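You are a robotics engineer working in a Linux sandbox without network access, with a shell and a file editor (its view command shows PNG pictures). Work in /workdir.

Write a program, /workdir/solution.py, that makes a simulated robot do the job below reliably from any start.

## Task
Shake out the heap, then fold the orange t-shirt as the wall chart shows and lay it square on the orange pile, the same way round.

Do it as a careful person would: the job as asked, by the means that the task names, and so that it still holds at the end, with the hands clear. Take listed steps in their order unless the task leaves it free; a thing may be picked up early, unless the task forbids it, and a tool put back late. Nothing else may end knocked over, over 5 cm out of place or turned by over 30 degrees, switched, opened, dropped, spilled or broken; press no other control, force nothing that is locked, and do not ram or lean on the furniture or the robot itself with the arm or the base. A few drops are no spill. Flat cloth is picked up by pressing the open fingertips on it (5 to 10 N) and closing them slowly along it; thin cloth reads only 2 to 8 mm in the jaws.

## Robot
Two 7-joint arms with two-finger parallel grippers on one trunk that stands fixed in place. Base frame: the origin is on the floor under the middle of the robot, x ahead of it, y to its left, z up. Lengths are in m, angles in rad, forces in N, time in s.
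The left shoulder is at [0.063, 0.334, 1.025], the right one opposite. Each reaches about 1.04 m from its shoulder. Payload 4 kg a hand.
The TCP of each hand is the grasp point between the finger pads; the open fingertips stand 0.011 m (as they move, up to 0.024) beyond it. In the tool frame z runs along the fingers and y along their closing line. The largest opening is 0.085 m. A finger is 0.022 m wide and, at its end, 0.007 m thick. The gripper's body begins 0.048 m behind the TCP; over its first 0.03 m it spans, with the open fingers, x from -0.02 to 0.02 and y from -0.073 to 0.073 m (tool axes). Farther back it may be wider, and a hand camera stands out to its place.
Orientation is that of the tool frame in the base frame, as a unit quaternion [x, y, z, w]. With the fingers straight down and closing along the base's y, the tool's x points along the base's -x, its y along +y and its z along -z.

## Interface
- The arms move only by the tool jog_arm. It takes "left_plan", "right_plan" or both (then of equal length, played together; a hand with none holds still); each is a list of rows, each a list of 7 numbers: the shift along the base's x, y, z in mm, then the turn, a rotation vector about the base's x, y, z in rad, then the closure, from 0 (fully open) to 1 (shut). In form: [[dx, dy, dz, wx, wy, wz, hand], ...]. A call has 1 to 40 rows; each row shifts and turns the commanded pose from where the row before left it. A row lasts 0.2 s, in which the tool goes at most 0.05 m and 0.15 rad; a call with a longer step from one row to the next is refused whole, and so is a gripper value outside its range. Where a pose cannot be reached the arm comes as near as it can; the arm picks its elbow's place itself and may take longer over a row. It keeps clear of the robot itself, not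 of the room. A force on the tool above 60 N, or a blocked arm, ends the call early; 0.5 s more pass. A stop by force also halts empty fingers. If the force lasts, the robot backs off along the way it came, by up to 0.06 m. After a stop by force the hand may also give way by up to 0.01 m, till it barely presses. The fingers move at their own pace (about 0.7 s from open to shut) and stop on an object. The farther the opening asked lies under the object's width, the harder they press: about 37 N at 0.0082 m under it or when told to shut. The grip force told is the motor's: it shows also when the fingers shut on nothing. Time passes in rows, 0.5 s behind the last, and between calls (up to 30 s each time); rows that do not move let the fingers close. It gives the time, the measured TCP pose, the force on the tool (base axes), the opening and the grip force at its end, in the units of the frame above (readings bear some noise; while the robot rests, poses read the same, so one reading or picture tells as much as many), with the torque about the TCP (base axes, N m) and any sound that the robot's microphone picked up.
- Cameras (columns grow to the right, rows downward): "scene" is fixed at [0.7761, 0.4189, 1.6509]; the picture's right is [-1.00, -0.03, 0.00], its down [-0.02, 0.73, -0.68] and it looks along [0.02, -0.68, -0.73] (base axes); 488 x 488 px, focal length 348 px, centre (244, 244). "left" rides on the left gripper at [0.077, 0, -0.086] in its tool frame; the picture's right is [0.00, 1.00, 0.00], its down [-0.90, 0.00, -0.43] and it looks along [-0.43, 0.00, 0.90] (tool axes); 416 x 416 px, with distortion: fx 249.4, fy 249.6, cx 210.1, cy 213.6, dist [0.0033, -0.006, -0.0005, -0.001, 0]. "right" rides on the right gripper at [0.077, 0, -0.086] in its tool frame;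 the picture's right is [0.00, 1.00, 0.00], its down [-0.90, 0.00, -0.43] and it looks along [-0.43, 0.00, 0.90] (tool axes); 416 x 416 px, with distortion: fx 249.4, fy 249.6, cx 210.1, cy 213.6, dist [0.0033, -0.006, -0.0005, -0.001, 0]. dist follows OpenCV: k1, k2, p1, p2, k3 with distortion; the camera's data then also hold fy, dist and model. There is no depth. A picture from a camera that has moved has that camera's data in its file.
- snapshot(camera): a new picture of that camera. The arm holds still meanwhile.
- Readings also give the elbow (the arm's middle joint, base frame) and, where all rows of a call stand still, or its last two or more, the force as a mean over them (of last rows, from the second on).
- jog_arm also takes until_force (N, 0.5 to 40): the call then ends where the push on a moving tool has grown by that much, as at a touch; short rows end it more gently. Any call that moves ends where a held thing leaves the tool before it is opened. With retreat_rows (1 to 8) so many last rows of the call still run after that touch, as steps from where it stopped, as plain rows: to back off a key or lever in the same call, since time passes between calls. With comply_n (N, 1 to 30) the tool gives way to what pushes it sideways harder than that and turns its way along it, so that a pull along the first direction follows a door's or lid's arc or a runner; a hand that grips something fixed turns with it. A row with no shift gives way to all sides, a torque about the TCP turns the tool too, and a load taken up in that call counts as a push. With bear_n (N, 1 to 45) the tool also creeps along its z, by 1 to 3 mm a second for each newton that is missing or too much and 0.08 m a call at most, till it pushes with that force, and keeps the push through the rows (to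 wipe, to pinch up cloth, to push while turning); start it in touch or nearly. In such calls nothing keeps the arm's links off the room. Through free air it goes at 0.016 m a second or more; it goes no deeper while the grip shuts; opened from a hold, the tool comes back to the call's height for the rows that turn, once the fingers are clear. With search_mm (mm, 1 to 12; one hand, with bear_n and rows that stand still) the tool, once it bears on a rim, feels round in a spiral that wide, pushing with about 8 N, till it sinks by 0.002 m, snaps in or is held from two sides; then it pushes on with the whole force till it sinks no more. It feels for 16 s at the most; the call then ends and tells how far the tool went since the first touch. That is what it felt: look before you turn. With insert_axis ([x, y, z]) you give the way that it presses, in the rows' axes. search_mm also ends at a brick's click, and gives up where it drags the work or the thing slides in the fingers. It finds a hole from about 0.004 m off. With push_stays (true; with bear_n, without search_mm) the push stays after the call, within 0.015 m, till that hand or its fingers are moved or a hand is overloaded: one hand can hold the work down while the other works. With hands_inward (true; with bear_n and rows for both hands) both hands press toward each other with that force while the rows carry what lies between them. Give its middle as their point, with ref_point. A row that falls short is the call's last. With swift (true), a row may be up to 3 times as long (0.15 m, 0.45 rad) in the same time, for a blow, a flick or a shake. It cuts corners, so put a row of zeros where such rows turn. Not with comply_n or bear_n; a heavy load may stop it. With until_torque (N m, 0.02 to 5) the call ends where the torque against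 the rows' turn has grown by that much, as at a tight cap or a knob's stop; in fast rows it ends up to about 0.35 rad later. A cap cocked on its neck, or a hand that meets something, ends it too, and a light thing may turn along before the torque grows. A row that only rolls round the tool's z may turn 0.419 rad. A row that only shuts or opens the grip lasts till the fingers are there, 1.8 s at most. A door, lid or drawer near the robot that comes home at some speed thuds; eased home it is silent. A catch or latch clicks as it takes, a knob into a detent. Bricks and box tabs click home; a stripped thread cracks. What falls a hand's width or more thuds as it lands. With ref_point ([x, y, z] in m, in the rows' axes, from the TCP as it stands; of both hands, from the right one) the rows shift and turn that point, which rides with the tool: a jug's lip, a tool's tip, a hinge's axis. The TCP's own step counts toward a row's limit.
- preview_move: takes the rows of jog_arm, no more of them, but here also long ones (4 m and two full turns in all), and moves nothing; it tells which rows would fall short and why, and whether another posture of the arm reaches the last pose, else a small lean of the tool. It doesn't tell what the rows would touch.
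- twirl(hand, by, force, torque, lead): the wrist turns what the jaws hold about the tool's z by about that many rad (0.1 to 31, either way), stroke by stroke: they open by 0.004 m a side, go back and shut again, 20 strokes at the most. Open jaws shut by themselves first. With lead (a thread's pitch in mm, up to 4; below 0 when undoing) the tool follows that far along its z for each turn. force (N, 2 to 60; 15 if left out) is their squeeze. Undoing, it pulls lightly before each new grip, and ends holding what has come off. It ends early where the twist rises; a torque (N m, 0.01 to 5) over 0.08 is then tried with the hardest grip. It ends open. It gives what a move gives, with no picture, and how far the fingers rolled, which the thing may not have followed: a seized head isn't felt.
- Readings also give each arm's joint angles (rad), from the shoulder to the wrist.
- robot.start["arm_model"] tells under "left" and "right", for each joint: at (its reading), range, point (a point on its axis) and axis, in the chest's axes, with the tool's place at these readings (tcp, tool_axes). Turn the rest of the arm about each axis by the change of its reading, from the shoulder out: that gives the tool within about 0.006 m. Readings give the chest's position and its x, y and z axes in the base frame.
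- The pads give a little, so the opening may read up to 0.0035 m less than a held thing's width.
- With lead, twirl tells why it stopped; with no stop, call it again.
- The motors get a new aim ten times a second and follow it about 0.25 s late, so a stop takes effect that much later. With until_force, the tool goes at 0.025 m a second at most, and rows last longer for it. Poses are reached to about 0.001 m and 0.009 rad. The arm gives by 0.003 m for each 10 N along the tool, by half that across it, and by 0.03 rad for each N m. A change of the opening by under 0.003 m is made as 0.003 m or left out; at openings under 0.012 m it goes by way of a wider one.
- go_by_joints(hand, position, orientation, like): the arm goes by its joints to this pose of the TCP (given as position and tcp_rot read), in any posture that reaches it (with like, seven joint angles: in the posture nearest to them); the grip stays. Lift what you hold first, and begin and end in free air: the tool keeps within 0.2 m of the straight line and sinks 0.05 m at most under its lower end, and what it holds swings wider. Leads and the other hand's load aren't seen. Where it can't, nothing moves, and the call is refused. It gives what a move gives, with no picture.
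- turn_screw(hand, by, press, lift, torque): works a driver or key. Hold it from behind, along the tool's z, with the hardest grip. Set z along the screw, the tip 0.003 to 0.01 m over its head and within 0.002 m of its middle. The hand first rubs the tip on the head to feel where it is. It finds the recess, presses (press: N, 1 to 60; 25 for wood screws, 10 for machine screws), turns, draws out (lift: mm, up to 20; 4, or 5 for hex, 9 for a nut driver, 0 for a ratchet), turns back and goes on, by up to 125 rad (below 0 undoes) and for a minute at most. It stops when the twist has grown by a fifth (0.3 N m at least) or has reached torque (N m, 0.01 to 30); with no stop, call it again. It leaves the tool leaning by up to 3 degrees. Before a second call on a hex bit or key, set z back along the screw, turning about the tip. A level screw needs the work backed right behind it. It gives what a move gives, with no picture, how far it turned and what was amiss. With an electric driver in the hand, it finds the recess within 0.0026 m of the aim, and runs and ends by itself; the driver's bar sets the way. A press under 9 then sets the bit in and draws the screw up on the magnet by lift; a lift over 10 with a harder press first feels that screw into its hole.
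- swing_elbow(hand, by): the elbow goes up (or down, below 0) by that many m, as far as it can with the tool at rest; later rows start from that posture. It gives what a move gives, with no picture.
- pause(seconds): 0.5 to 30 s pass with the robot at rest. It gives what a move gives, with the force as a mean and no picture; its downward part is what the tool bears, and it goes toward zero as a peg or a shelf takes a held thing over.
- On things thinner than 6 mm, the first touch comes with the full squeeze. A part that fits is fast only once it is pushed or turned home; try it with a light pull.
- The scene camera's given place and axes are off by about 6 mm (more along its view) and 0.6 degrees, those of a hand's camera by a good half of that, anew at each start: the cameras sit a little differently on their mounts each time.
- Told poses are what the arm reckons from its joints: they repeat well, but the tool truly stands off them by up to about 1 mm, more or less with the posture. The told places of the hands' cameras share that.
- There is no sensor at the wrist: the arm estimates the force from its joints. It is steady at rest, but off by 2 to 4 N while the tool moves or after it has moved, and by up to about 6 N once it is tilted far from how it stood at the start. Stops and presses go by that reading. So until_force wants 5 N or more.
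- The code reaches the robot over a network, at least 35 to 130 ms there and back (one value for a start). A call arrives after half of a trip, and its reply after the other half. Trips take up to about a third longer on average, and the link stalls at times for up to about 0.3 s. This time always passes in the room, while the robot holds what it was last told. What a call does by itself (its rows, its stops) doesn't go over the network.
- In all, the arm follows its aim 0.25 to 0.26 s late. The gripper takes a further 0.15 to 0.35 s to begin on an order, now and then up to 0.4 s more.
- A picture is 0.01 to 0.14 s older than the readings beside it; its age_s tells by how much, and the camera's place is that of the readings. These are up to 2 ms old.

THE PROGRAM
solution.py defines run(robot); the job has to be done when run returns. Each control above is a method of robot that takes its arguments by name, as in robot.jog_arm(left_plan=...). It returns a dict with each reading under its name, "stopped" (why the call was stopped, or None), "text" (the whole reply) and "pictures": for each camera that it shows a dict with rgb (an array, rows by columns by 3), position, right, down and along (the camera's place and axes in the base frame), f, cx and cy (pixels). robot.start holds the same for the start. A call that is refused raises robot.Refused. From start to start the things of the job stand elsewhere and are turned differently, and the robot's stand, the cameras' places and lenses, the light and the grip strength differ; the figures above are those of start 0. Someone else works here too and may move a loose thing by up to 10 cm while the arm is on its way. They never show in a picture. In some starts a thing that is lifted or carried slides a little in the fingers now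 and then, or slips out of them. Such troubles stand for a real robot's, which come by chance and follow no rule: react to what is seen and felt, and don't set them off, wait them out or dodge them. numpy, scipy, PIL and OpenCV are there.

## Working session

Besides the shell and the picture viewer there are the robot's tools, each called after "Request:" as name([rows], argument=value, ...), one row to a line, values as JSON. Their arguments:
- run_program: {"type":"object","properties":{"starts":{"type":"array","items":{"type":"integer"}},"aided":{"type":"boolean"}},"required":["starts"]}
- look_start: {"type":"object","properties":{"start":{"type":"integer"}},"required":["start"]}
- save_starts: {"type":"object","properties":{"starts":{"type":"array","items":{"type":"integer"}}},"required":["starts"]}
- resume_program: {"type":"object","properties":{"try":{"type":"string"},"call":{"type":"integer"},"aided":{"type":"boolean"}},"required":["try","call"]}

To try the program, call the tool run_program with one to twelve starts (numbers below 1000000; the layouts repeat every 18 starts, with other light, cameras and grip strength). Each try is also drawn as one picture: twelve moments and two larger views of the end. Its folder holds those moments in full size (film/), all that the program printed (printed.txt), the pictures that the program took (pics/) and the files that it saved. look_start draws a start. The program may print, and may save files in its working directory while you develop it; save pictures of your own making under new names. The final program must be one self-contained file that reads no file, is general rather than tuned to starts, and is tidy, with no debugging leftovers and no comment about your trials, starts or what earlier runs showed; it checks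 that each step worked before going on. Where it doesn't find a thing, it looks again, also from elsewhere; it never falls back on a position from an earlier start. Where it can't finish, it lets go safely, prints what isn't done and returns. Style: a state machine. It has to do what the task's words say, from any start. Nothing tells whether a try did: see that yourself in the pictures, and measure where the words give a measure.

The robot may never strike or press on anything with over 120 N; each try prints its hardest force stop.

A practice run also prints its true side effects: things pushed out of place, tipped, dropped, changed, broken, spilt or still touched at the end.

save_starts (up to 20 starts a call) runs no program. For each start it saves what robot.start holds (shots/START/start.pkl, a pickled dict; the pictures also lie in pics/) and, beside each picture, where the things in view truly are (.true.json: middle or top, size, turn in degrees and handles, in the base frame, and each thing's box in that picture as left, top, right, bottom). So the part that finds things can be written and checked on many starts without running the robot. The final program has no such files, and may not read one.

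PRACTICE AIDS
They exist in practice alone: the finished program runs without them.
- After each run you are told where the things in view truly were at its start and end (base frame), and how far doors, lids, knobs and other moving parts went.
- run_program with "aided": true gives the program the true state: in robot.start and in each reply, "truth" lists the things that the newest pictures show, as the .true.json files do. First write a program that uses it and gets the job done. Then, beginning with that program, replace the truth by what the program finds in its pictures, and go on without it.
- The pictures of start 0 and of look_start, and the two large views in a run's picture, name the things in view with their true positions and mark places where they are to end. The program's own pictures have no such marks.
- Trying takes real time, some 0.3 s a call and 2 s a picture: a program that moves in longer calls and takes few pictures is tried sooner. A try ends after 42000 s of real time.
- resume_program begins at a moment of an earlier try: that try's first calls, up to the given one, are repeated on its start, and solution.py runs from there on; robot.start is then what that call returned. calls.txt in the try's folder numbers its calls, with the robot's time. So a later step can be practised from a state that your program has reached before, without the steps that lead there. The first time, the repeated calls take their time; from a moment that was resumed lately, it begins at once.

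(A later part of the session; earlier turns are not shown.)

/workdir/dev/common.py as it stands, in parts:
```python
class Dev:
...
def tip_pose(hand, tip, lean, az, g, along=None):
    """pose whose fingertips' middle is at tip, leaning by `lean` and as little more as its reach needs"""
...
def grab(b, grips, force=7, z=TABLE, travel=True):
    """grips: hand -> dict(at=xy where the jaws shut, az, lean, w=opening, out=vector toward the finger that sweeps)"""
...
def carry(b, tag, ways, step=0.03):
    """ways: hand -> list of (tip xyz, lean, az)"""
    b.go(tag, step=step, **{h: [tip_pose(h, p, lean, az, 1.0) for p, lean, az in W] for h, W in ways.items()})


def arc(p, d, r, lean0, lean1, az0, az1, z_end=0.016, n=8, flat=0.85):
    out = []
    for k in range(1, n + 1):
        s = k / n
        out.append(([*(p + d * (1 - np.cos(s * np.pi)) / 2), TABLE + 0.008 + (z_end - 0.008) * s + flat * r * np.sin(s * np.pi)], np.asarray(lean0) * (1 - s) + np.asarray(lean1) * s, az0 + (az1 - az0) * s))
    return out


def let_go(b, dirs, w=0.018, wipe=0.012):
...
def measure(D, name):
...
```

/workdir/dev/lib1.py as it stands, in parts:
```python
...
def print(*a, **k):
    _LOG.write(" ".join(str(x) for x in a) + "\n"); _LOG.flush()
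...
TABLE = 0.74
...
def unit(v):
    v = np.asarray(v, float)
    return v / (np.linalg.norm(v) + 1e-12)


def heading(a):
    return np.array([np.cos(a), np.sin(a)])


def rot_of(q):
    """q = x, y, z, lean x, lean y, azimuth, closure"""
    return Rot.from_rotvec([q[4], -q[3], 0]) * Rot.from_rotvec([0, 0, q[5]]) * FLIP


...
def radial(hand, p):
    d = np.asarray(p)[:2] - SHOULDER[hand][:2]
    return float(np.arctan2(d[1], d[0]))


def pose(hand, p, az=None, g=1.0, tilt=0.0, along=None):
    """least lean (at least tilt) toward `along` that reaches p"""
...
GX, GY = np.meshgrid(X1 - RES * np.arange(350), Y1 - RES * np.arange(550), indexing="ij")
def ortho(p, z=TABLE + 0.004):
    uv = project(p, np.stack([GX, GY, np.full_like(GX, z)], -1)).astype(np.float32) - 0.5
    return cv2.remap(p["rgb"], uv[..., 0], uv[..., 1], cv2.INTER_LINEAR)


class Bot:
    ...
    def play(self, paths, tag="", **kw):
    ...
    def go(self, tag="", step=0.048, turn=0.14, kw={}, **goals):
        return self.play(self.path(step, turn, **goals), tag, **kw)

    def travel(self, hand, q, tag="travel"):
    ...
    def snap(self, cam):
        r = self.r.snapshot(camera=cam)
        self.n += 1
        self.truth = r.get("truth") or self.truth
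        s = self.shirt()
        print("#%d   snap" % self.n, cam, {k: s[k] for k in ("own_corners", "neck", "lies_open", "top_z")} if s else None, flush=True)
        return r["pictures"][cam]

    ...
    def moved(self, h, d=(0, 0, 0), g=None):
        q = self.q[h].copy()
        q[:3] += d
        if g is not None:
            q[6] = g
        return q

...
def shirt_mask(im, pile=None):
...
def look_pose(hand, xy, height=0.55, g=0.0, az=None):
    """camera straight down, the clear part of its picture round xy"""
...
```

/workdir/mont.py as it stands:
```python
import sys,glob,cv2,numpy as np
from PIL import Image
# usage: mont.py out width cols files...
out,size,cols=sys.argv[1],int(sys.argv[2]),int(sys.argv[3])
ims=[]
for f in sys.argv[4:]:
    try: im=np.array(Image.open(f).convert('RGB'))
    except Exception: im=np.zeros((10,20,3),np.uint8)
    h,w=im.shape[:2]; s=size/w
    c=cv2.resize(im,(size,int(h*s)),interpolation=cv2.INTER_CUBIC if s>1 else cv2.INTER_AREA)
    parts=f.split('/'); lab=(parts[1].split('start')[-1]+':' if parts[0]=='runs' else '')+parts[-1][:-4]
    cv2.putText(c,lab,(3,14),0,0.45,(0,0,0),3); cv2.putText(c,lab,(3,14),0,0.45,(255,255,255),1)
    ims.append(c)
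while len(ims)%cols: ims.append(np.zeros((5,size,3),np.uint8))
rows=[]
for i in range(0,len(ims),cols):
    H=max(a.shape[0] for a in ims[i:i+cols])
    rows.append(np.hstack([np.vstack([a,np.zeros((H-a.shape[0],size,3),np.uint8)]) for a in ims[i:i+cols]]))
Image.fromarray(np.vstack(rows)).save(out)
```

View /tmp/c.png

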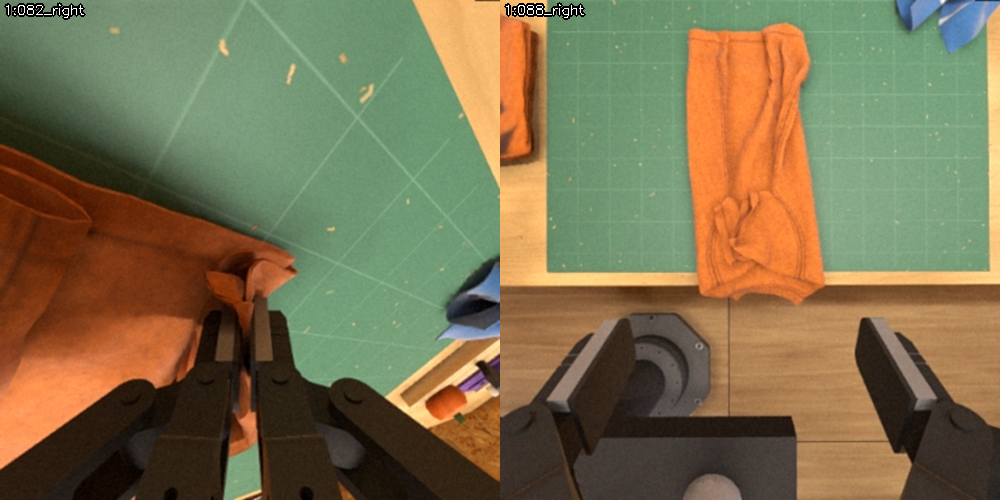

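```bash
cd /workdir
python - <<'EOF'
import json,glob,numpy as np
for i in range(18):
    T=[]
    for f in glob.glob('shots/%d/pics/*scene*.true.json'%i):
        d=json.load(open(f)); T=d if isinstance(d,list) else d.get('things',d)
    piles=[t for t in T if t['name'].startswith('folded')]
    if i==0: print(piles[0])
    out=[]
    C=[]
    for t in piles:
        c=np.array(t['centre'][:2]); a=np.radians(t['yaw']); u=np.array([np.cos(a),np.sin(a)]); v=np.array([-u[1],u[0]])
        C+= [c+u*su*0.0945+v*sv*0.1145 for su in(1,) for sv in(-1,1)]
    C=np.array(C)
    print(i,[(t['centre'][:2],t['yaw']) for t in piles][:1],'right corners',np.round(C,3).tolist())
EOF
```

```text
{'name': 'folded orange t-shirt', 'centre': [0.617, 0.025, 0.771], 'size': [0.189, 0.229, 0.021], 'yaw': -84.0, 'tilt': 0, 'foot_top_z': [0.761, 0.782], 'box': [270, 332, 363, 403]}
0 [([0.617, 0.025], -84.0)] right corners [[0.513, -0.081], [0.741, -0.057], [0.52, -0.067], [0.748, -0.055]]
1 [([0.701, 0.025], -87.0)] right corners [[0.592, -0.075], [0.82, -0.063]]
2 [([0.581, -0.001], -86.0)] right corners [[0.473, -0.103], [0.702, -0.087], [0.48, -0.091], [0.709, -0.087]]
3 [([0.607, -0.037], -89.0)] right corners [[0.494, -0.133], [0.723, -0.129], [0.499, -0.123], [0.728, -0.131]]
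4 [([0.695, -0.03], -64.0)] right corners [[0.634, -0.165], [0.839, -0.065], [0.636, -0.158], [0.845, -0.065]]
5 [([0.659, -0.035], -66.0)] right corners [[0.593, -0.168], [0.802, -0.075], [0.594, -0.157], [0.808, -0.075]]
6 [([0.61, -0.014], -74.0)] right corners [[0.526, -0.136], [0.746, -0.073], [0.529, -0.12], [0.752, -0.068]]
7 [([0.615, -0.007], -101.0)] right corners [[0.485, -0.078], [0.709, -0.122], [0.492, -0.075], [0.715, -0.127]]
8 [([0.632, -0.044], -101.0)] right corners [[0.502, -0.115], [0.726, -0.159], [0.508, -0.11], [0.73, -0.165]]
9 [([0.631, -0.025], -107.0)] right corners [[0.494, -0.082], [0.713, -0.149], [0.501, -0.074], [0.716, -0.152]]
10 [([0.628, -0.032], -110.0)] right corners [[0.488, -0.082], [0.703, -0.16], [0.495, -0.074], [0.708, -0.16]]
11 [([0.681, -0.016], -100.0)] right corners [[0.552, -0.089], [0.777, -0.129], [0.558, -0.085], [0.781, -0.137]]
12 [([0.666, -0.019], -73.0)] right corners [[0.584, -0.143], [0.803, -0.076], [0.587, -0.126], [0.809, -0.071]]
13 [([0.66, -0.031], -115.0)] right corners [[0.516, -0.068], [0.724, -0.165], [0.524, -0.058], [0.728, -0.162]]
14 [([0.688, 0.003], -108.0)] right corners [[0.55, -0.051], [0.768, -0.122], [0.558, -0.045], [0.773, -0.123]]
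15 [([0.642, -0.053], -86.0)] right corners [[0.534, -0.155], [0.763, -0.139], [0.544, -0.145], [0.773, -0.137]]
16 [([0.623, -0.04], -66.0)] right corners [[0.557, -0.173], [0.766, -0.08], [0.558, -0.163], [0.772, -0.081]]
17 [([0.614, -0.041], -102.0)] right corners [[0.482, -0.11], [0.706, -0.157], [0.488, -0.104], [0.709, -0.163]]
```

```bash
cd /workdir; cat >> dev/common.py <<'EOF'


def slide(b, spots, d, z=TABLE + 0.012, force=5, w=0.03):
    """spots: hand -> (xy, az)"""
    g = 1 - w / 0.0852
    goals, ends = {}, {}
    for h, (xy, az) in spots.items():
        dd = np.asarray(d[h] if isinstance(d, dict) else d)
        lean = max((tip_pose(h, [*p, z], (0, 0), az, g, az)[3:5] for p in (xy, xy + dd)), key=np.linalg.norm)
        q = tip_pose(h, [*xy, z + 0.004 + 0.011 * np.sin(np.linalg.norm(lean))], lean, az, g, az)
        up = q.copy(); up[2] += 0.08
        b.travel(h, up)
        goals[h] = [up, q]; ends[h] = dd
    b.go("to press", **goals)
    n = int(np.ceil(max(np.linalg.norm(e) for e in ends.values()) / 0.012))
    b.play({h: [b.moved(h, (*(ends[h] * s), 0)) for s in [0, 0] + list(np.linspace(0, 1, n + 1)[1:])] for h in spots}, "slide", bear_n=force, insert_axis=[0, 0, -1])
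    b.go("up", **{h: [b.moved(h, [0, 0, 0.02]), b.moved(h, -rot_of(b.q[h]).apply([0, 0, 0.04]) + [0, 0, 0.06])] for h in spots})
EOF
cat > dev/e8.py <<'EOF'

def run(robot):
    D = Dev(robot); b = D.b
    D.LOOK = look_pose("right", (0.60, -0.37), 0.48)
    D.park = pose("left", [0.5, 0.05, 0.97], -0.6, 0.0, 0.3)
    ext, P = measure(D, "f0")
    yc = np.mean(ext(0.58, 0.72))
    xh = np.percentile(P[abs(P[:, 1] - yc - 0.1) < 0.03, 0], 99.5)
    Y = np.array([0, 1.0])
    A = np.array([xh - 0.016, ext(xh - 0.04, xh - 0.01)[0] - 0.016])
    B = np.array([xh - 0.315, ext(xh - 0.32, xh - 0.31)[0] - 0.022])
    grab(b, {"left": dict(at=A, az=radial("left", A)), "right": dict(at=B, az=0.0, out=Y, w=0.038)})
    ways = {}
    for h, p, lean1, e in (("left", A, (0, 0), 0.012), ("right", B, (0, 0.7), 0.004)):
        r = p[1] - yc - 0.092
        az = b.q[h][5]
        ways[h] = arc(p, -Y * (2 * r + e), r, (0, 0), lean1, az, az)
    carry(b, "fold", ways)
    let_go(b, {"left": -Y, "right": -Y})
    A = np.array([0.73, yc + 0.092 - 0.028]); B = np.array([0.43, yc + 0.092 - 0.028])
    slide(b, {"left": (A, radial("left", A)), "right": (B, 0.0)}, Y * 0.105)
    ext, P = measure(D, "f1")
EOF
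cat dev/lib1.py dev/common.py dev/e8.py > solution.py
```

```text
(no output)
```

Request:
resume_program(try="007_start1", call=28, aided=true)

```text
start 1: the program ran to its end; ended at 130 s after 18 calls; force stops 0; side effects: none; picture: runs/016_start1/film.png
truly, at the start (base frame, m): orange t-shirt middle [0.521, -0.337, 0.775], its own corners (two of the hem, then the upper outer ends) [[0.528, -0.293, 0.741], [0.548, -0.343, 0.742], [0.531, -0.453, 0.741], [0.463, -0.297, 0.741]], the middle of its top edge [0.52, -0.367, 0.796], 18% lying open; pumpkin lid middle [0.686, -0.865, 0.777], turned -90.0 degrees; folded orange t-shirt middle [0.701, 0.025, 0.771], turned -87.0 degrees
truly, at the end (base frame, m): orange t-shirt middle [0.54, -0.36, 0.743], its own corners (two of the hem, then the upper outer ends) [[0.766, -0.347, 0.753], [0.724, -0.53, 0.752], [0.387, -0.548, 0.729], [0.429, -0.26, 0.753]], the middle of its top edge [0.391, -0.297, 0.707], 72% lying open; folded orange t-shirt middle [0.701, 0.025, 0.771], turned -87.0 degrees; folded orange t-shirt middle [0.712, 0.031, 0.75], turned -89.0 degrees
```

```bash
cd /workdir; R=runs/016_start1; grep -A2 -E "] (pinch|slide|to press)$|!" $R/log.txt | grep -v travel | cut -c1-110; grep -E "edges" $R/log.txt | cut -c1-170; python mont.py /tmp/c.png 500 2 $(ls $R/pics/*.png | tail -1); tail -1 $R/calls.txt
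```

```text
#7 [  30.1 real  104.2 sim] pinch
       l [0.7551, -0.2458, 0.7674] err [ 0.     0.    -0.006] F [0.9, 0.1, 4.4] w 0.0024 q [ 0.7  1.4 -0.   0.
       r [0.4634, -0.2251, 0.7674] err [ 0.     0.001 -0.005] F [-1.7, 3.4, 7.7] w 0.0032 q [ 0.3  0.7  0.   1
--
#12 [  82.1 real  118.7 sim] to press
       l [0.7181, -0.3171, 0.7812] err [-0.  0.  0.] F [0.5, -0.9, 2.7] w 0.0304 q [ 0.8  1.4 -0.   0.5  0.   
       r [0.4299, -0.3291, 0.78] err [-0. -0. -0.] F [-1.4, 0.8, -1.8] w 0.03 q [-0.   0.6 -0.   2.1  0.   0.4
#13 [ 101.3 real  121.5 sim] slide
       l [0.7179, -0.2119, 0.7732] err [-0.     0.    -0.008] F [0.1, -0.7, 2.7] w 0.0304 q [ 0.6  1.2 -0.1  1
       r [0.431, -0.2238, 0.767] err [ 0.001  0.    -0.013] F [-0.6, -1.8, 6.6] w 0.0307 q [ 0.3  0.6  0.   2.
edges [[-0.238, -0.54], [-0.236, -0.548], [-0.236, -0.55], [-0.222, -0.584], [-0.202, -0.608], [-0.2, -0.586]] x 0.786
edges [[-0.286, -0.432], [-0.264, -0.522], [-0.244, -0.508], [-0.226, -0.49], [-0.208, -0.526], [-0.198, -0.546]] x 0.786
46 129.7 s snapshot
```

View /tmp/c.png

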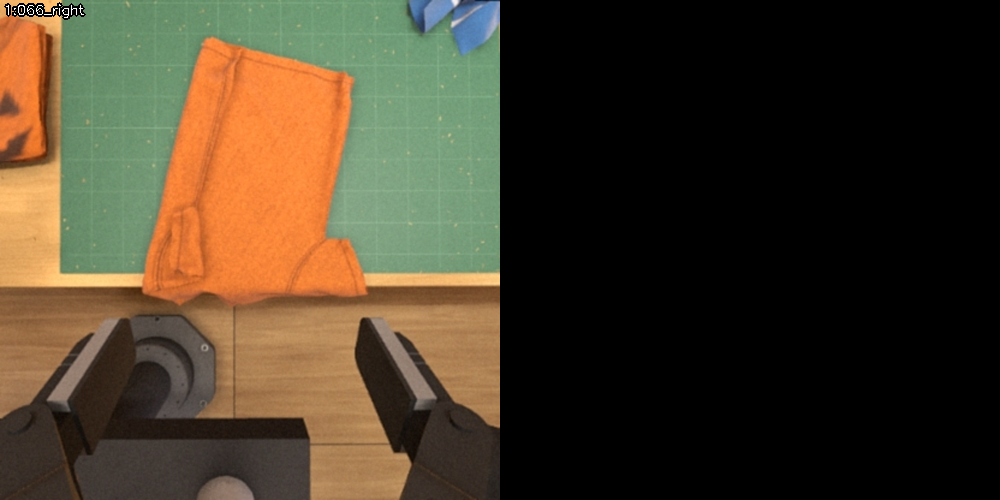

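```bash
cd /workdir
python - <<'EOF'
s=open('dev/common.py').read()
s=s.replace("z=TABLE + 0.012, force=5, w=0.03","z=TABLE + 0.008, force=8, w=0.03").replace("for s in [0, 0] + list(np.linspace(0, 1, n + 1)[1:])] for h in spots}","for s in [0] * 7 + list(np.linspace(0, 1, n + 1)[1:])] for h in spots}")
s+='''

def edges_in(pic, xs, z=TABLE + 0.008):
    m = shirt_mask(ortho(pic, z))
    P = np.stack([GX[m], GY[m]], -1)
    out = []
    for x in xs:
        k = abs(P[:, 0] - x) < 0.008
        out.append((P[k, 1].max(), P[k, 1].min()) if k.any() else (np.nan, np.nan))
    return np.array(out)
'''
open('dev/common.py','w').write(s)
EOF
cat > dev/e9.py <<'EOF'

def run(robot):
    D = Dev(robot); b = D.b
    D.LOOK = look_pose("right", (0.60, -0.33), 0.48)
    D.park = pose("left", [0.5, 0.10, 0.97], -0.6, 0.0, 0.3)
    Y = np.array([0, 1.0])
    O = np.array([0.786, -0.290]); a = unit(np.array([0.41, -0.198]) - np.array([0.76, -0.286])); n = np.array([-a[1], a[0]])
    A, B = O + a * 0.06 + n * 0.028, O + a * 0.35 + n * 0.028
    A1, B1 = np.array([0.785 - 0.06, -0.195 - 0.028]), np.array([0.785 - 0.35, -0.195 - 0.028])
    slide(b, {"left": (A, radial("left", A)), "right": (B, 0.0)}, {"left": A1 - A, "right": B1 - B})
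    ext, P = measure(D, "f1")
    yl = np.mean([ext(x - 0.01, x + 0.01)[0] for x in (0.74, 0.66, 0.58, 0.5, 0.44)])
    yf = yl - 0.184
    xh = np.percentile(P[abs(P[:, 1] - yf + 0.03) < 0.03, 0], 99.5)
    A = np.array([xh - 0.022, ext(xh - 0.035, xh - 0.01)[1] + 0.022])
    B = np.array([xh - 0.315, ext(xh - 0.32, xh - 0.31)[1] + 0.010])
    grab(b, {"right": dict(at=A, az=0.0, out=-Y, w=0.038), "left": dict(at=B, az=radial("left", B), lean=0.7, w=0.036)})
    ways = {}
    for h, p, lean0, lean1, e in (("right", A, (0, 0), (0, -0.7), 0.0), ("left", B, heading(radial("left", B)) * 0.7, heading(radial("left", B)) * 1.05, -0.06)):
        r = yf - p[1]
        az = b.q[h][5]
        ways[h] = arc(p, Y * (2 * r + e), r + e / 2, lean0, lean1, az, az, z_end=0.016 if h == "right" else 0.03)
    carry(b, "fold", ways)
    xs = (0.76, 0.68, 0.6, 0.52, 0.46, 0.42)
    E = edges_in(b.snap("left"), xs); print("held", yf, E[:, 1].round(3), edges_in(b.snap("right"), (0.775,)).round(3))
    err = yf - np.nanmean(E[3:5, 1])
    if err > 0.002:
        b.go("more", left=[b.moved("left", (0, 2 * err, 0))])
        E = edges_in(b.snap("left"), xs); print("held", yf, E[:, 1].round(3))
    let_go(b, {"left": Y, "right": Y})
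    ext, P = measure(D, "f2")
EOF
cat dev/lib1.py dev/common.py dev/e9.py > solution.py
```

```text
(no output)
```

Request:
resume_program(try="016_start1", call=46, aided=true)

```text
start 1: the program ran to its end; ended at 183 s after 23 calls; force stops 0; side effects: none; picture: runs/017_start1/film.png
truly, at the start (base frame, m): orange t-shirt middle [0.521, -0.337, 0.775], its own corners (two of the hem, then the upper outer ends) [[0.528, -0.293, 0.741], [0.548, -0.343, 0.742], [0.531, -0.453, 0.741], [0.463, -0.297, 0.741]], the middle of its top edge [0.52, -0.367, 0.796], 18% lying open; pumpkin lid middle [0.686, -0.865, 0.777], turned -90.0 degrees; folded orange t-shirt middle [0.701, 0.025, 0.771], turned -87.0 degrees
truly, at the end (base frame, m): orange t-shirt middle [0.556, -0.291, 0.746], its own corners (two of the hem, then the upper outer ends) [[0.773, -0.254, 0.752], [0.772, -0.315, 0.764], [0.454, -0.292, 0.768], [0.428, -0.244, 0.753]], the middle of its top edge [0.389, -0.3, 0.711], 52% lying open; folded orange t-shirt middle [0.701, 0.025, 0.771], turned -87.0 degrees; folded orange t-shirt middle [0.712, 0.031, 0.75], turned -89.0 degrees
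```

```bash
cd /workdir; R=runs/017_start1; grep -A2 -E "] (pinch|slide)$|!" $R/log.txt | grep -v travel | cut -c1-110; grep -E "edges|held" $R/log.txt | cut -c1-170; python mont.py /tmp/c.png 384 4 $(ls $R/pics/*.png | sed -n '2,3p') $(ls $R/pics/*.png | tail -2); tail -1 $R/calls.txt
```

```text
#4 [  56.2 real  142.2 sim] slide
       l [0.7145, -0.2155, 0.7684] err [ 0.    -0.003 -0.009] F [-0.4, -2.7, 8.2] w 0.0307 q [ 0.6  1.2 -0.1  
       r [0.4373, -0.2243, 0.7684] err [ 0.002 -0.001 -0.008] F [0.0, -1.8, 8.9] w 0.0304 q [ 0.3  0.6  0.   2
--
#13 [ 100.8 real  163.4 sim] pinch
       r [0.7495, -0.428, 0.7656] err [ 0.002 -0.002 -0.007] F [-3.0, -1.4, 6.8] w 0.0036 q [-0.2  1.2  0.   0
       l [0.4489, -0.5162, 0.7678] err [-0.001 -0.    -0.006] F [0.9, -0.1, 4.9] w 0.0019 q [ 1.1  1.4 -0.   0
edges [[-0.2, -0.446], [-0.196, -0.452], [-0.198, -0.45], [-0.2, -0.498], [-0.2, -0.538], [-0.196, -0.508]] x 0.784
held -0.38239999999999996 [   nan -0.384 -0.388 -0.39  -0.388 -0.386] [[-0.258 -0.378]]
held -0.38239999999999996 [   nan -0.386 -0.388 -0.388 -0.386 -0.382]
edges [[-0.202, -0.372], [-0.198, -0.378], [-0.198, -0.38], [-0.2, -0.38], [-0.2, -0.38], [-0.196, -0.38]] x 0.784
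69 183.0 s snapshot
```

View /tmp/c.png

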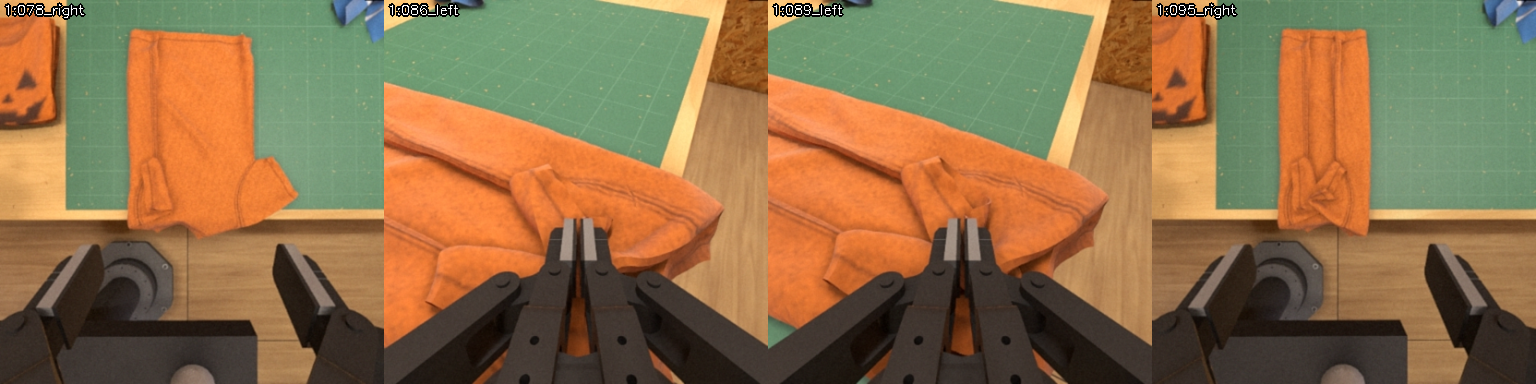

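```bash
cd /workdir
cat > dev/e10.py <<'EOF'

def run(robot):
    D = Dev(robot); b = D.b
    D.LOOK = look_pose("right", (0.56, -0.30), 0.42)
    D.park = pose("left", [0.5, 0.10, 0.97], -0.6, 0.0, 0.3)
    X = np.array([1.0, 0])
    xh, yl, yr = 0.781, -0.201, -0.374
    A, B = np.array([xh - 0.02, yl - 0.022]), np.array([xh - 0.02, yr + 0.022])
    grab(b, {"left": dict(at=A, az=-0.66, w=0.052), "right": dict(at=B, az=0.66, lean=0.3, w=0.052)})
    b.snap("left"); b.snap("right")
    ways = {}
    for h, p, s in (("left", A, -1), ("right", B, 1)):
        d = -X * (0.44 - 0.008 - 0.04)
        ways[h] = arc(p, d, 0.19, heading(s * 0.66) * 0.3, heading(s * 1.3) * 0.6, s * 0.66, s * 0.66, z_end=0.025, n=12)
    carry(b, "fold", {h: W[:6] for h, W in ways.items()}, step=0.04)
    b.snap("scene")
    carry(b, "fold", {h: W[6:] for h, W in ways.items()}, step=0.04)
    b.snap("left"); b.snap("right")
    let_go(b, {"left": -X, "right": -X}, w=0.026, wipe=0.02)
    ext, P = measure(D, "f3")
    b.travel("left", pose("left", [0.42, 0.02, 0.84], -1.57, 0.0, 1.4))
    b.snap("left")
EOF
cat dev/lib1.py dev/common.py dev/e10.py > solution.py
```

```text
(no output)
```

Request:
resume_program(try="017_start1", call=69, aided=true)

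```text
start 1: the program ran to its end; ended at 227 s after 18 calls; force stops 0; side effects: none; picture: runs/018_start1/film.png
truly, at the start (base frame, m): orange t-shirt middle [0.521, -0.337, 0.775], its own corners (two of the hem, then the upper outer ends) [[0.528, -0.293, 0.741], [0.548, -0.343, 0.742], [0.531, -0.453, 0.741], [0.463, -0.297, 0.741]], the middle of its top edge [0.52, -0.367, 0.796], 18% lying open; pumpkin lid middle [0.686, -0.865, 0.777], turned -90.0 degrees; folded orange t-shirt middle [0.701, 0.025, 0.771], turned -87.0 degrees
truly, at the end (base frame, m): orange t-shirt middle [0.442, -0.289, 0.739], its own corners (two of the hem, then the upper outer ends) [[0.391, -0.212, 0.631], [0.395, -0.361, 0.645], [0.448, -0.296, 0.767], [0.434, -0.245, 0.752]], the middle of its top edge [0.399, -0.304, 0.717], 20% lying open; folded orange t-shirt middle [0.701, 0.025, 0.771], turned -87.0 degrees; folded orange t-shirt middle [0.712, 0.031, 0.75], turned -89.0 degrees
```

```bash
cd /workdir; R=runs/018_start1; grep -A2 -E "] (pinch|fold)$|!" $R/log.txt | grep -v travel | cut -c1-130; grep -E "edges|held" $R/log.txt | cut -c1-170; tail -1 $R/log.txt; python mont.py /tmp/c.png 384 4 $(ls $R/pics/*.png | tail -7); tail -1 $R/calls.txt
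```

```text
#4 [  45.9 real  198.2 sim] pinch
       l [0.7551, -0.2226, 0.7698] err [-0.    -0.004 -0.003] F [-0.3, -3.0, 7.1] w 0.004 q [ 0.7  1.4  0.   0.5 -0.   0.7 -0. ]
       r [0.761, -0.3485, 0.7692] err [ 0.001  0.004 -0.003] F [-1.8, 5.6, 7.0] w 0.0072 q [-0.1  1.1 -0.   1.1 -0.3  0.8  0.9]
--
#7 [  83.1 real  201.5 sim] fold
       l [0.5598, -0.21, 0.933] err [-0.     0.004 -0.008] F [0.5, -1.8, 2.2] w 0.004 q [ 0.7  0.8 -0.1  1.  -0.1  0.9 -0.1]
       r [0.5584, -0.3641, 0.933] err [-0.002 -0.003 -0.008] F [0.6, 3.0, -2.4] w 0.0065 q [-0.5  0.5 -0.2  1.7 -0.4  0.9  1.2]
--
#9 [ 120.4 real  204.6 sim] fold
       l [0.3657, -0.2049, 0.7791] err [ 0.     0.005 -0.006] F [0.6, -2.5, 3.4] w 0.004 q [ 0.8  0.8 -0.3  1.8 -0.1 -0.1 -0.1]
       r [0.3641, -0.3693, 0.7779] err [-0.001 -0.004 -0.008] F [1.0, 4.5, -0.6] w 0.0065 q [-0.9  0.8 -0.3  2.2 -0.7  0.5  2. ]
edges [[0, 0], [0, 0], [0, 0], [-0.194, -0.382], [-0.192, -0.38], [-0.19, -0.382]] x 0.524
#18   snap left {'own_corners': [[0.391, -0.212, 0.631], [0.395, -0.361, 0.645], [0.448, -0.296, 0.767], [0.434, -0.245, 0.752]], 'neck': [0.399, -0.304, 0.717], 'lies_open': 0.2, 'top_z': 0.783}
87 227.3 s snapshot
```

View /tmp/c.png

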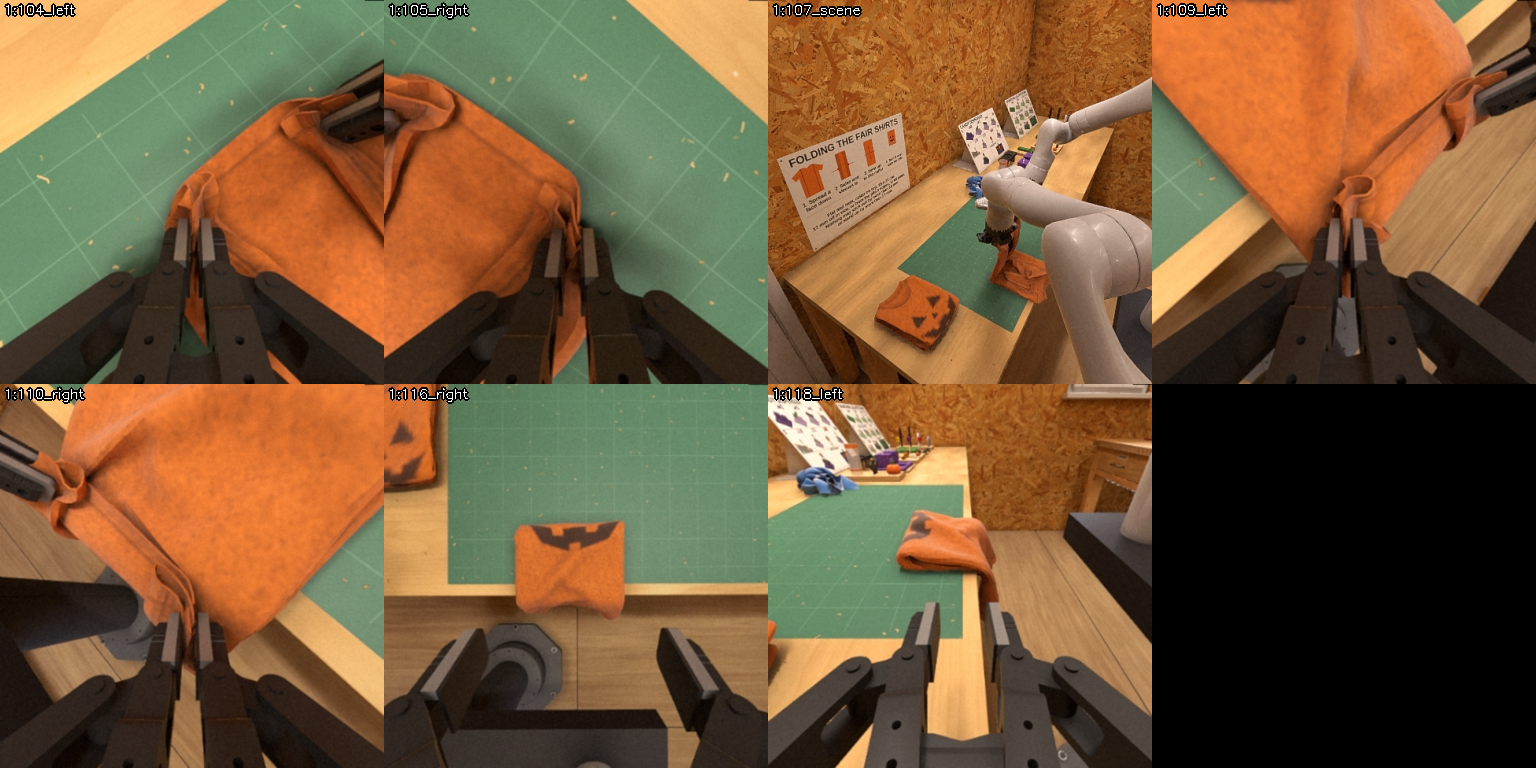

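```bash
cd /workdir; R=runs/018_start1; grep snap $R/log.txt | cut -c1-230; python - <<'EOF'
import cv2,json,numpy as np
R='runs/018_start1/pics/'
a=cv2.imread(R+'118_left.png')[110:250,120:290]
b=cv2.imread(R+'116_right.png')[130:270,90:260]
cv2.imwrite('/tmp/c.png',cv2.resize(np.hstack([a,b]),None,fx=3.5,fy=3.5,interpolation=cv2.INTER_CUBIC))
EOF
```

```text
#5   snap left {'own_corners': [[0.782, -0.25, 0.758], [0.778, -0.325, 0.76], [0.465, -0.293, 0.768], [0.439, -0.245, 0.753]], 'neck': [0.388, -0.3, 0.72], 'lies_open': 0.5, 'top_z': 0.775}
#6   snap right {'own_corners': [[0.782, -0.25, 0.758], [0.778, -0.325, 0.76], [0.465, -0.293, 0.768], [0.439, -0.245, 0.753]], 'neck': [0.388, -0.3, 0.72], 'lies_open': 0.5, 'top_z': 0.775}
#8   snap scene {'own_corners': [[0.572, -0.241, 0.92], [0.576, -0.339, 0.927], [0.465, -0.292, 0.768], [0.437, -0.245, 0.753]], 'neck': [0.388, -0.301, 0.72], 'lies_open': 0.26, 'top_z': 0.936}
#10   snap left {'own_corners': [[0.378, -0.238, 0.771], [0.38, -0.34, 0.775], [0.448, -0.296, 0.767], [0.434, -0.245, 0.751]], 'neck': [0.392, -0.302, 0.718], 'lies_open': 0.23, 'top_z': 0.785}
#11   snap right {'own_corners': [[0.378, -0.238, 0.77], [0.38, -0.34, 0.775], [0.448, -0.296, 0.767], [0.434, -0.245, 0.751]], 'neck': [0.392, -0.302, 0.718], 'lies_open': 0.23, 'top_z': 0.785}
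#16   snap right {'own_corners': [[0.391, -0.212, 0.631], [0.395, -0.361, 0.645], [0.448, -0.296, 0.767], [0.434, -0.245, 0.752]], 'neck': [0.399, -0.304, 0.717], 'lies_open': 0.2, 'top_z': 0.783}
#18   snap left {'own_corners': [[0.391, -0.212, 0.631], [0.395, -0.361, 0.645], [0.448, -0.296, 0.767], [0.434, -0.245, 0.752]], 'neck': [0.399, -0.304, 0.717], 'lies_open': 0.2, 'top_z': 0.783}
```

View /tmp/c.png

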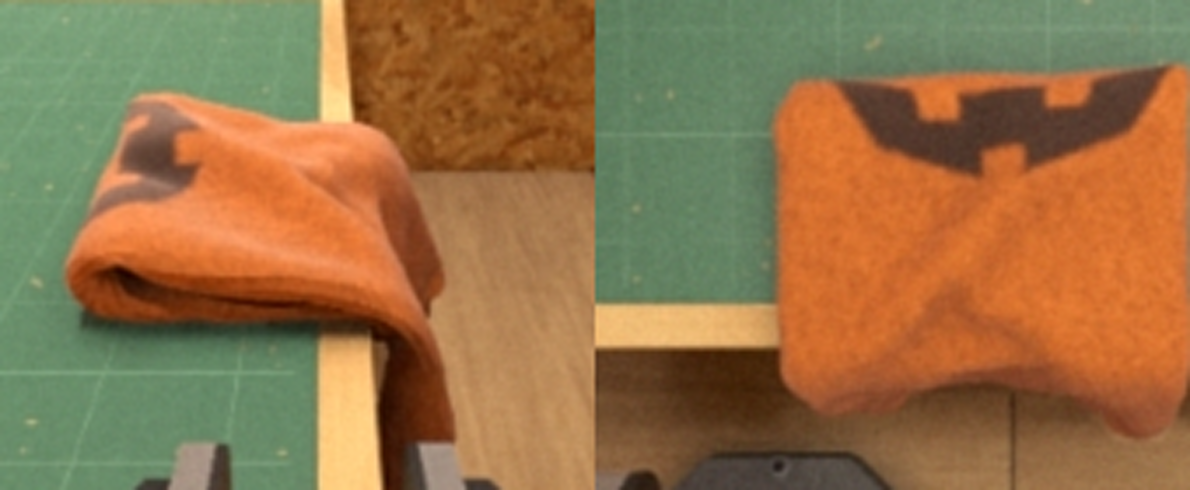

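```bash
cd /workdir
cat > dev/e10.py <<'EOF'

def run(robot):
    D = Dev(robot); b = D.b
    D.LOOK = look_pose("right", (0.56, -0.30), 0.42)
    D.park = pose("left", [0.5, 0.10, 0.97], -0.6, 0.0, 0.3)
    X = np.array([1.0, 0])
    xh, yl, yr = 0.781, -0.201, -0.374
    A, B = np.array([xh - 0.016, yl - 0.018]), np.array([xh - 0.016, yr + 0.018])
    grab(b, {"left": dict(at=A, az=-0.66, w=0.047), "right": dict(at=B, az=0.66, lean=0.3, w=0.047)})
    ways = {}
    for h, p, s in (("left", A, -1), ("right", B, 1)):
        d = -X * (0.44 - 0.032 - 0.075)
        ways[h] = arc(p, d, 0.18, heading(s * 0.66) * 0.3, heading(s * 0.8) * 0.7, s * 0.66, s * 0.66, z_end=0.04, n=12)
    carry(b, "fold", ways, step=0.04)
    b.snap("left"); b.snap("right")
    let_go(b, {"left": -X, "right": -X}, w=0.026, wipe=0.02)
    ext, P = measure(D, "f3")
    b.travel("left", pose("left", [0.46, 0.0, 0.84], -1.57, 0.0, 1.4))
    b.snap("left")
EOF
cat dev/lib1.py dev/common.py dev/e10.py > solution.py
```

```text
(no output)
```

Request:
resume_program(try="017_start1", call=69, aided=true)

```text
start 1: the program ran to its end; ended at 230 s after 14 calls; force stops 0; side effects: none; picture: runs/019_start1/film.png
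truly, at the start (base frame, m): orange t-shirt middle [0.521, -0.337, 0.775], its own corners (two of the hem, then the upper outer ends) [[0.528, -0.293, 0.741], [0.548, -0.343, 0.742], [0.531, -0.453, 0.741], [0.463, -0.297, 0.741]], the middle of its top edge [0.52, -0.367, 0.796], 18% lying open; pumpkin lid middle [0.686, -0.865, 0.777], turned -90.0 degrees; folded orange t-shirt middle [0.701, 0.025, 0.771], turned -87.0 degrees
truly, at the end (base frame, m): orange t-shirt middle [0.472, -0.291, 0.754], its own corners (two of the hem, then the upper outer ends) [[0.433, -0.248, 0.785], [0.426, -0.333, 0.791], [0.457, -0.293, 0.766], [0.436, -0.245, 0.75]], the middle of its top edge [0.387, -0.302, 0.719], 24% lying open; folded orange t-shirt middle [0.701, 0.025, 0.771], turned -87.0 degrees; folded orange t-shirt middle [0.712, 0.031, 0.75], turned -89.0 degrees
```

```bash
cd /workdir; R=runs/019_start1; grep -A2 -E "] (pinch|fold)$|!" $R/log.txt | grep -v travel | cut -c1-130; grep -E "edges|held" $R/log.txt | cut -c1-170; tail -1 $R/log.txt; python mont.py /tmp/c.png 384 4 $(ls $R/pics/*.png | tail -4); tail -1 $R/calls.txt
```

```text
#4 [  94.3 real  201.8 sim] pinch
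       l [0.759, -0.2172, 0.7695] err [-0.    -0.003 -0.004] F [-1.1, -1.6, 7.5] w 0.0036 q [ 0.7  1.4  0.   0.5 -0.   0.7  0. ]
       r [0.7649, -0.353, 0.7694] err [ 0.001  0.004 -0.004] F [-2.5, 3.2, 6.3] w 0.0067 q [-0.2  1.1 -0.1  1.1 -0.2  0.8  0.9]
#5 [ 144.0 real  206.6 sim] fold
       l [0.4202, -0.2057, 0.7928] err [-0.001  0.002 -0.006] F [0.5, -3.7, 3.1] w 0.0036 q [ 1.2  0.8  0.3  1.8  0.  -0.2 -0.5]
       r [0.4191, -0.3699, 0.7927] err [-0.002 -0.002 -0.006] F [1.1, 4.4, -1.4] w 0.0067 q [-1.3  1.  -0.9  2.4 -0.7 -0.   2.1]
edges [[0, 0], [0, 0], [0, 0], [-0.192, -0.382], [-0.194, -0.382], [-0.188, -0.384]] x 0.5660000000000001
#14   snap left {'own_corners': [[0.433, -0.248, 0.785], [0.426, -0.333, 0.791], [0.457, -0.293, 0.766], [0.436, -0.245, 0.75]], 'neck': [0.387, -0.302, 0.719], 'lies_open': 0.24, 'top_z': 0.796}
83 230.2 s snapshot
```

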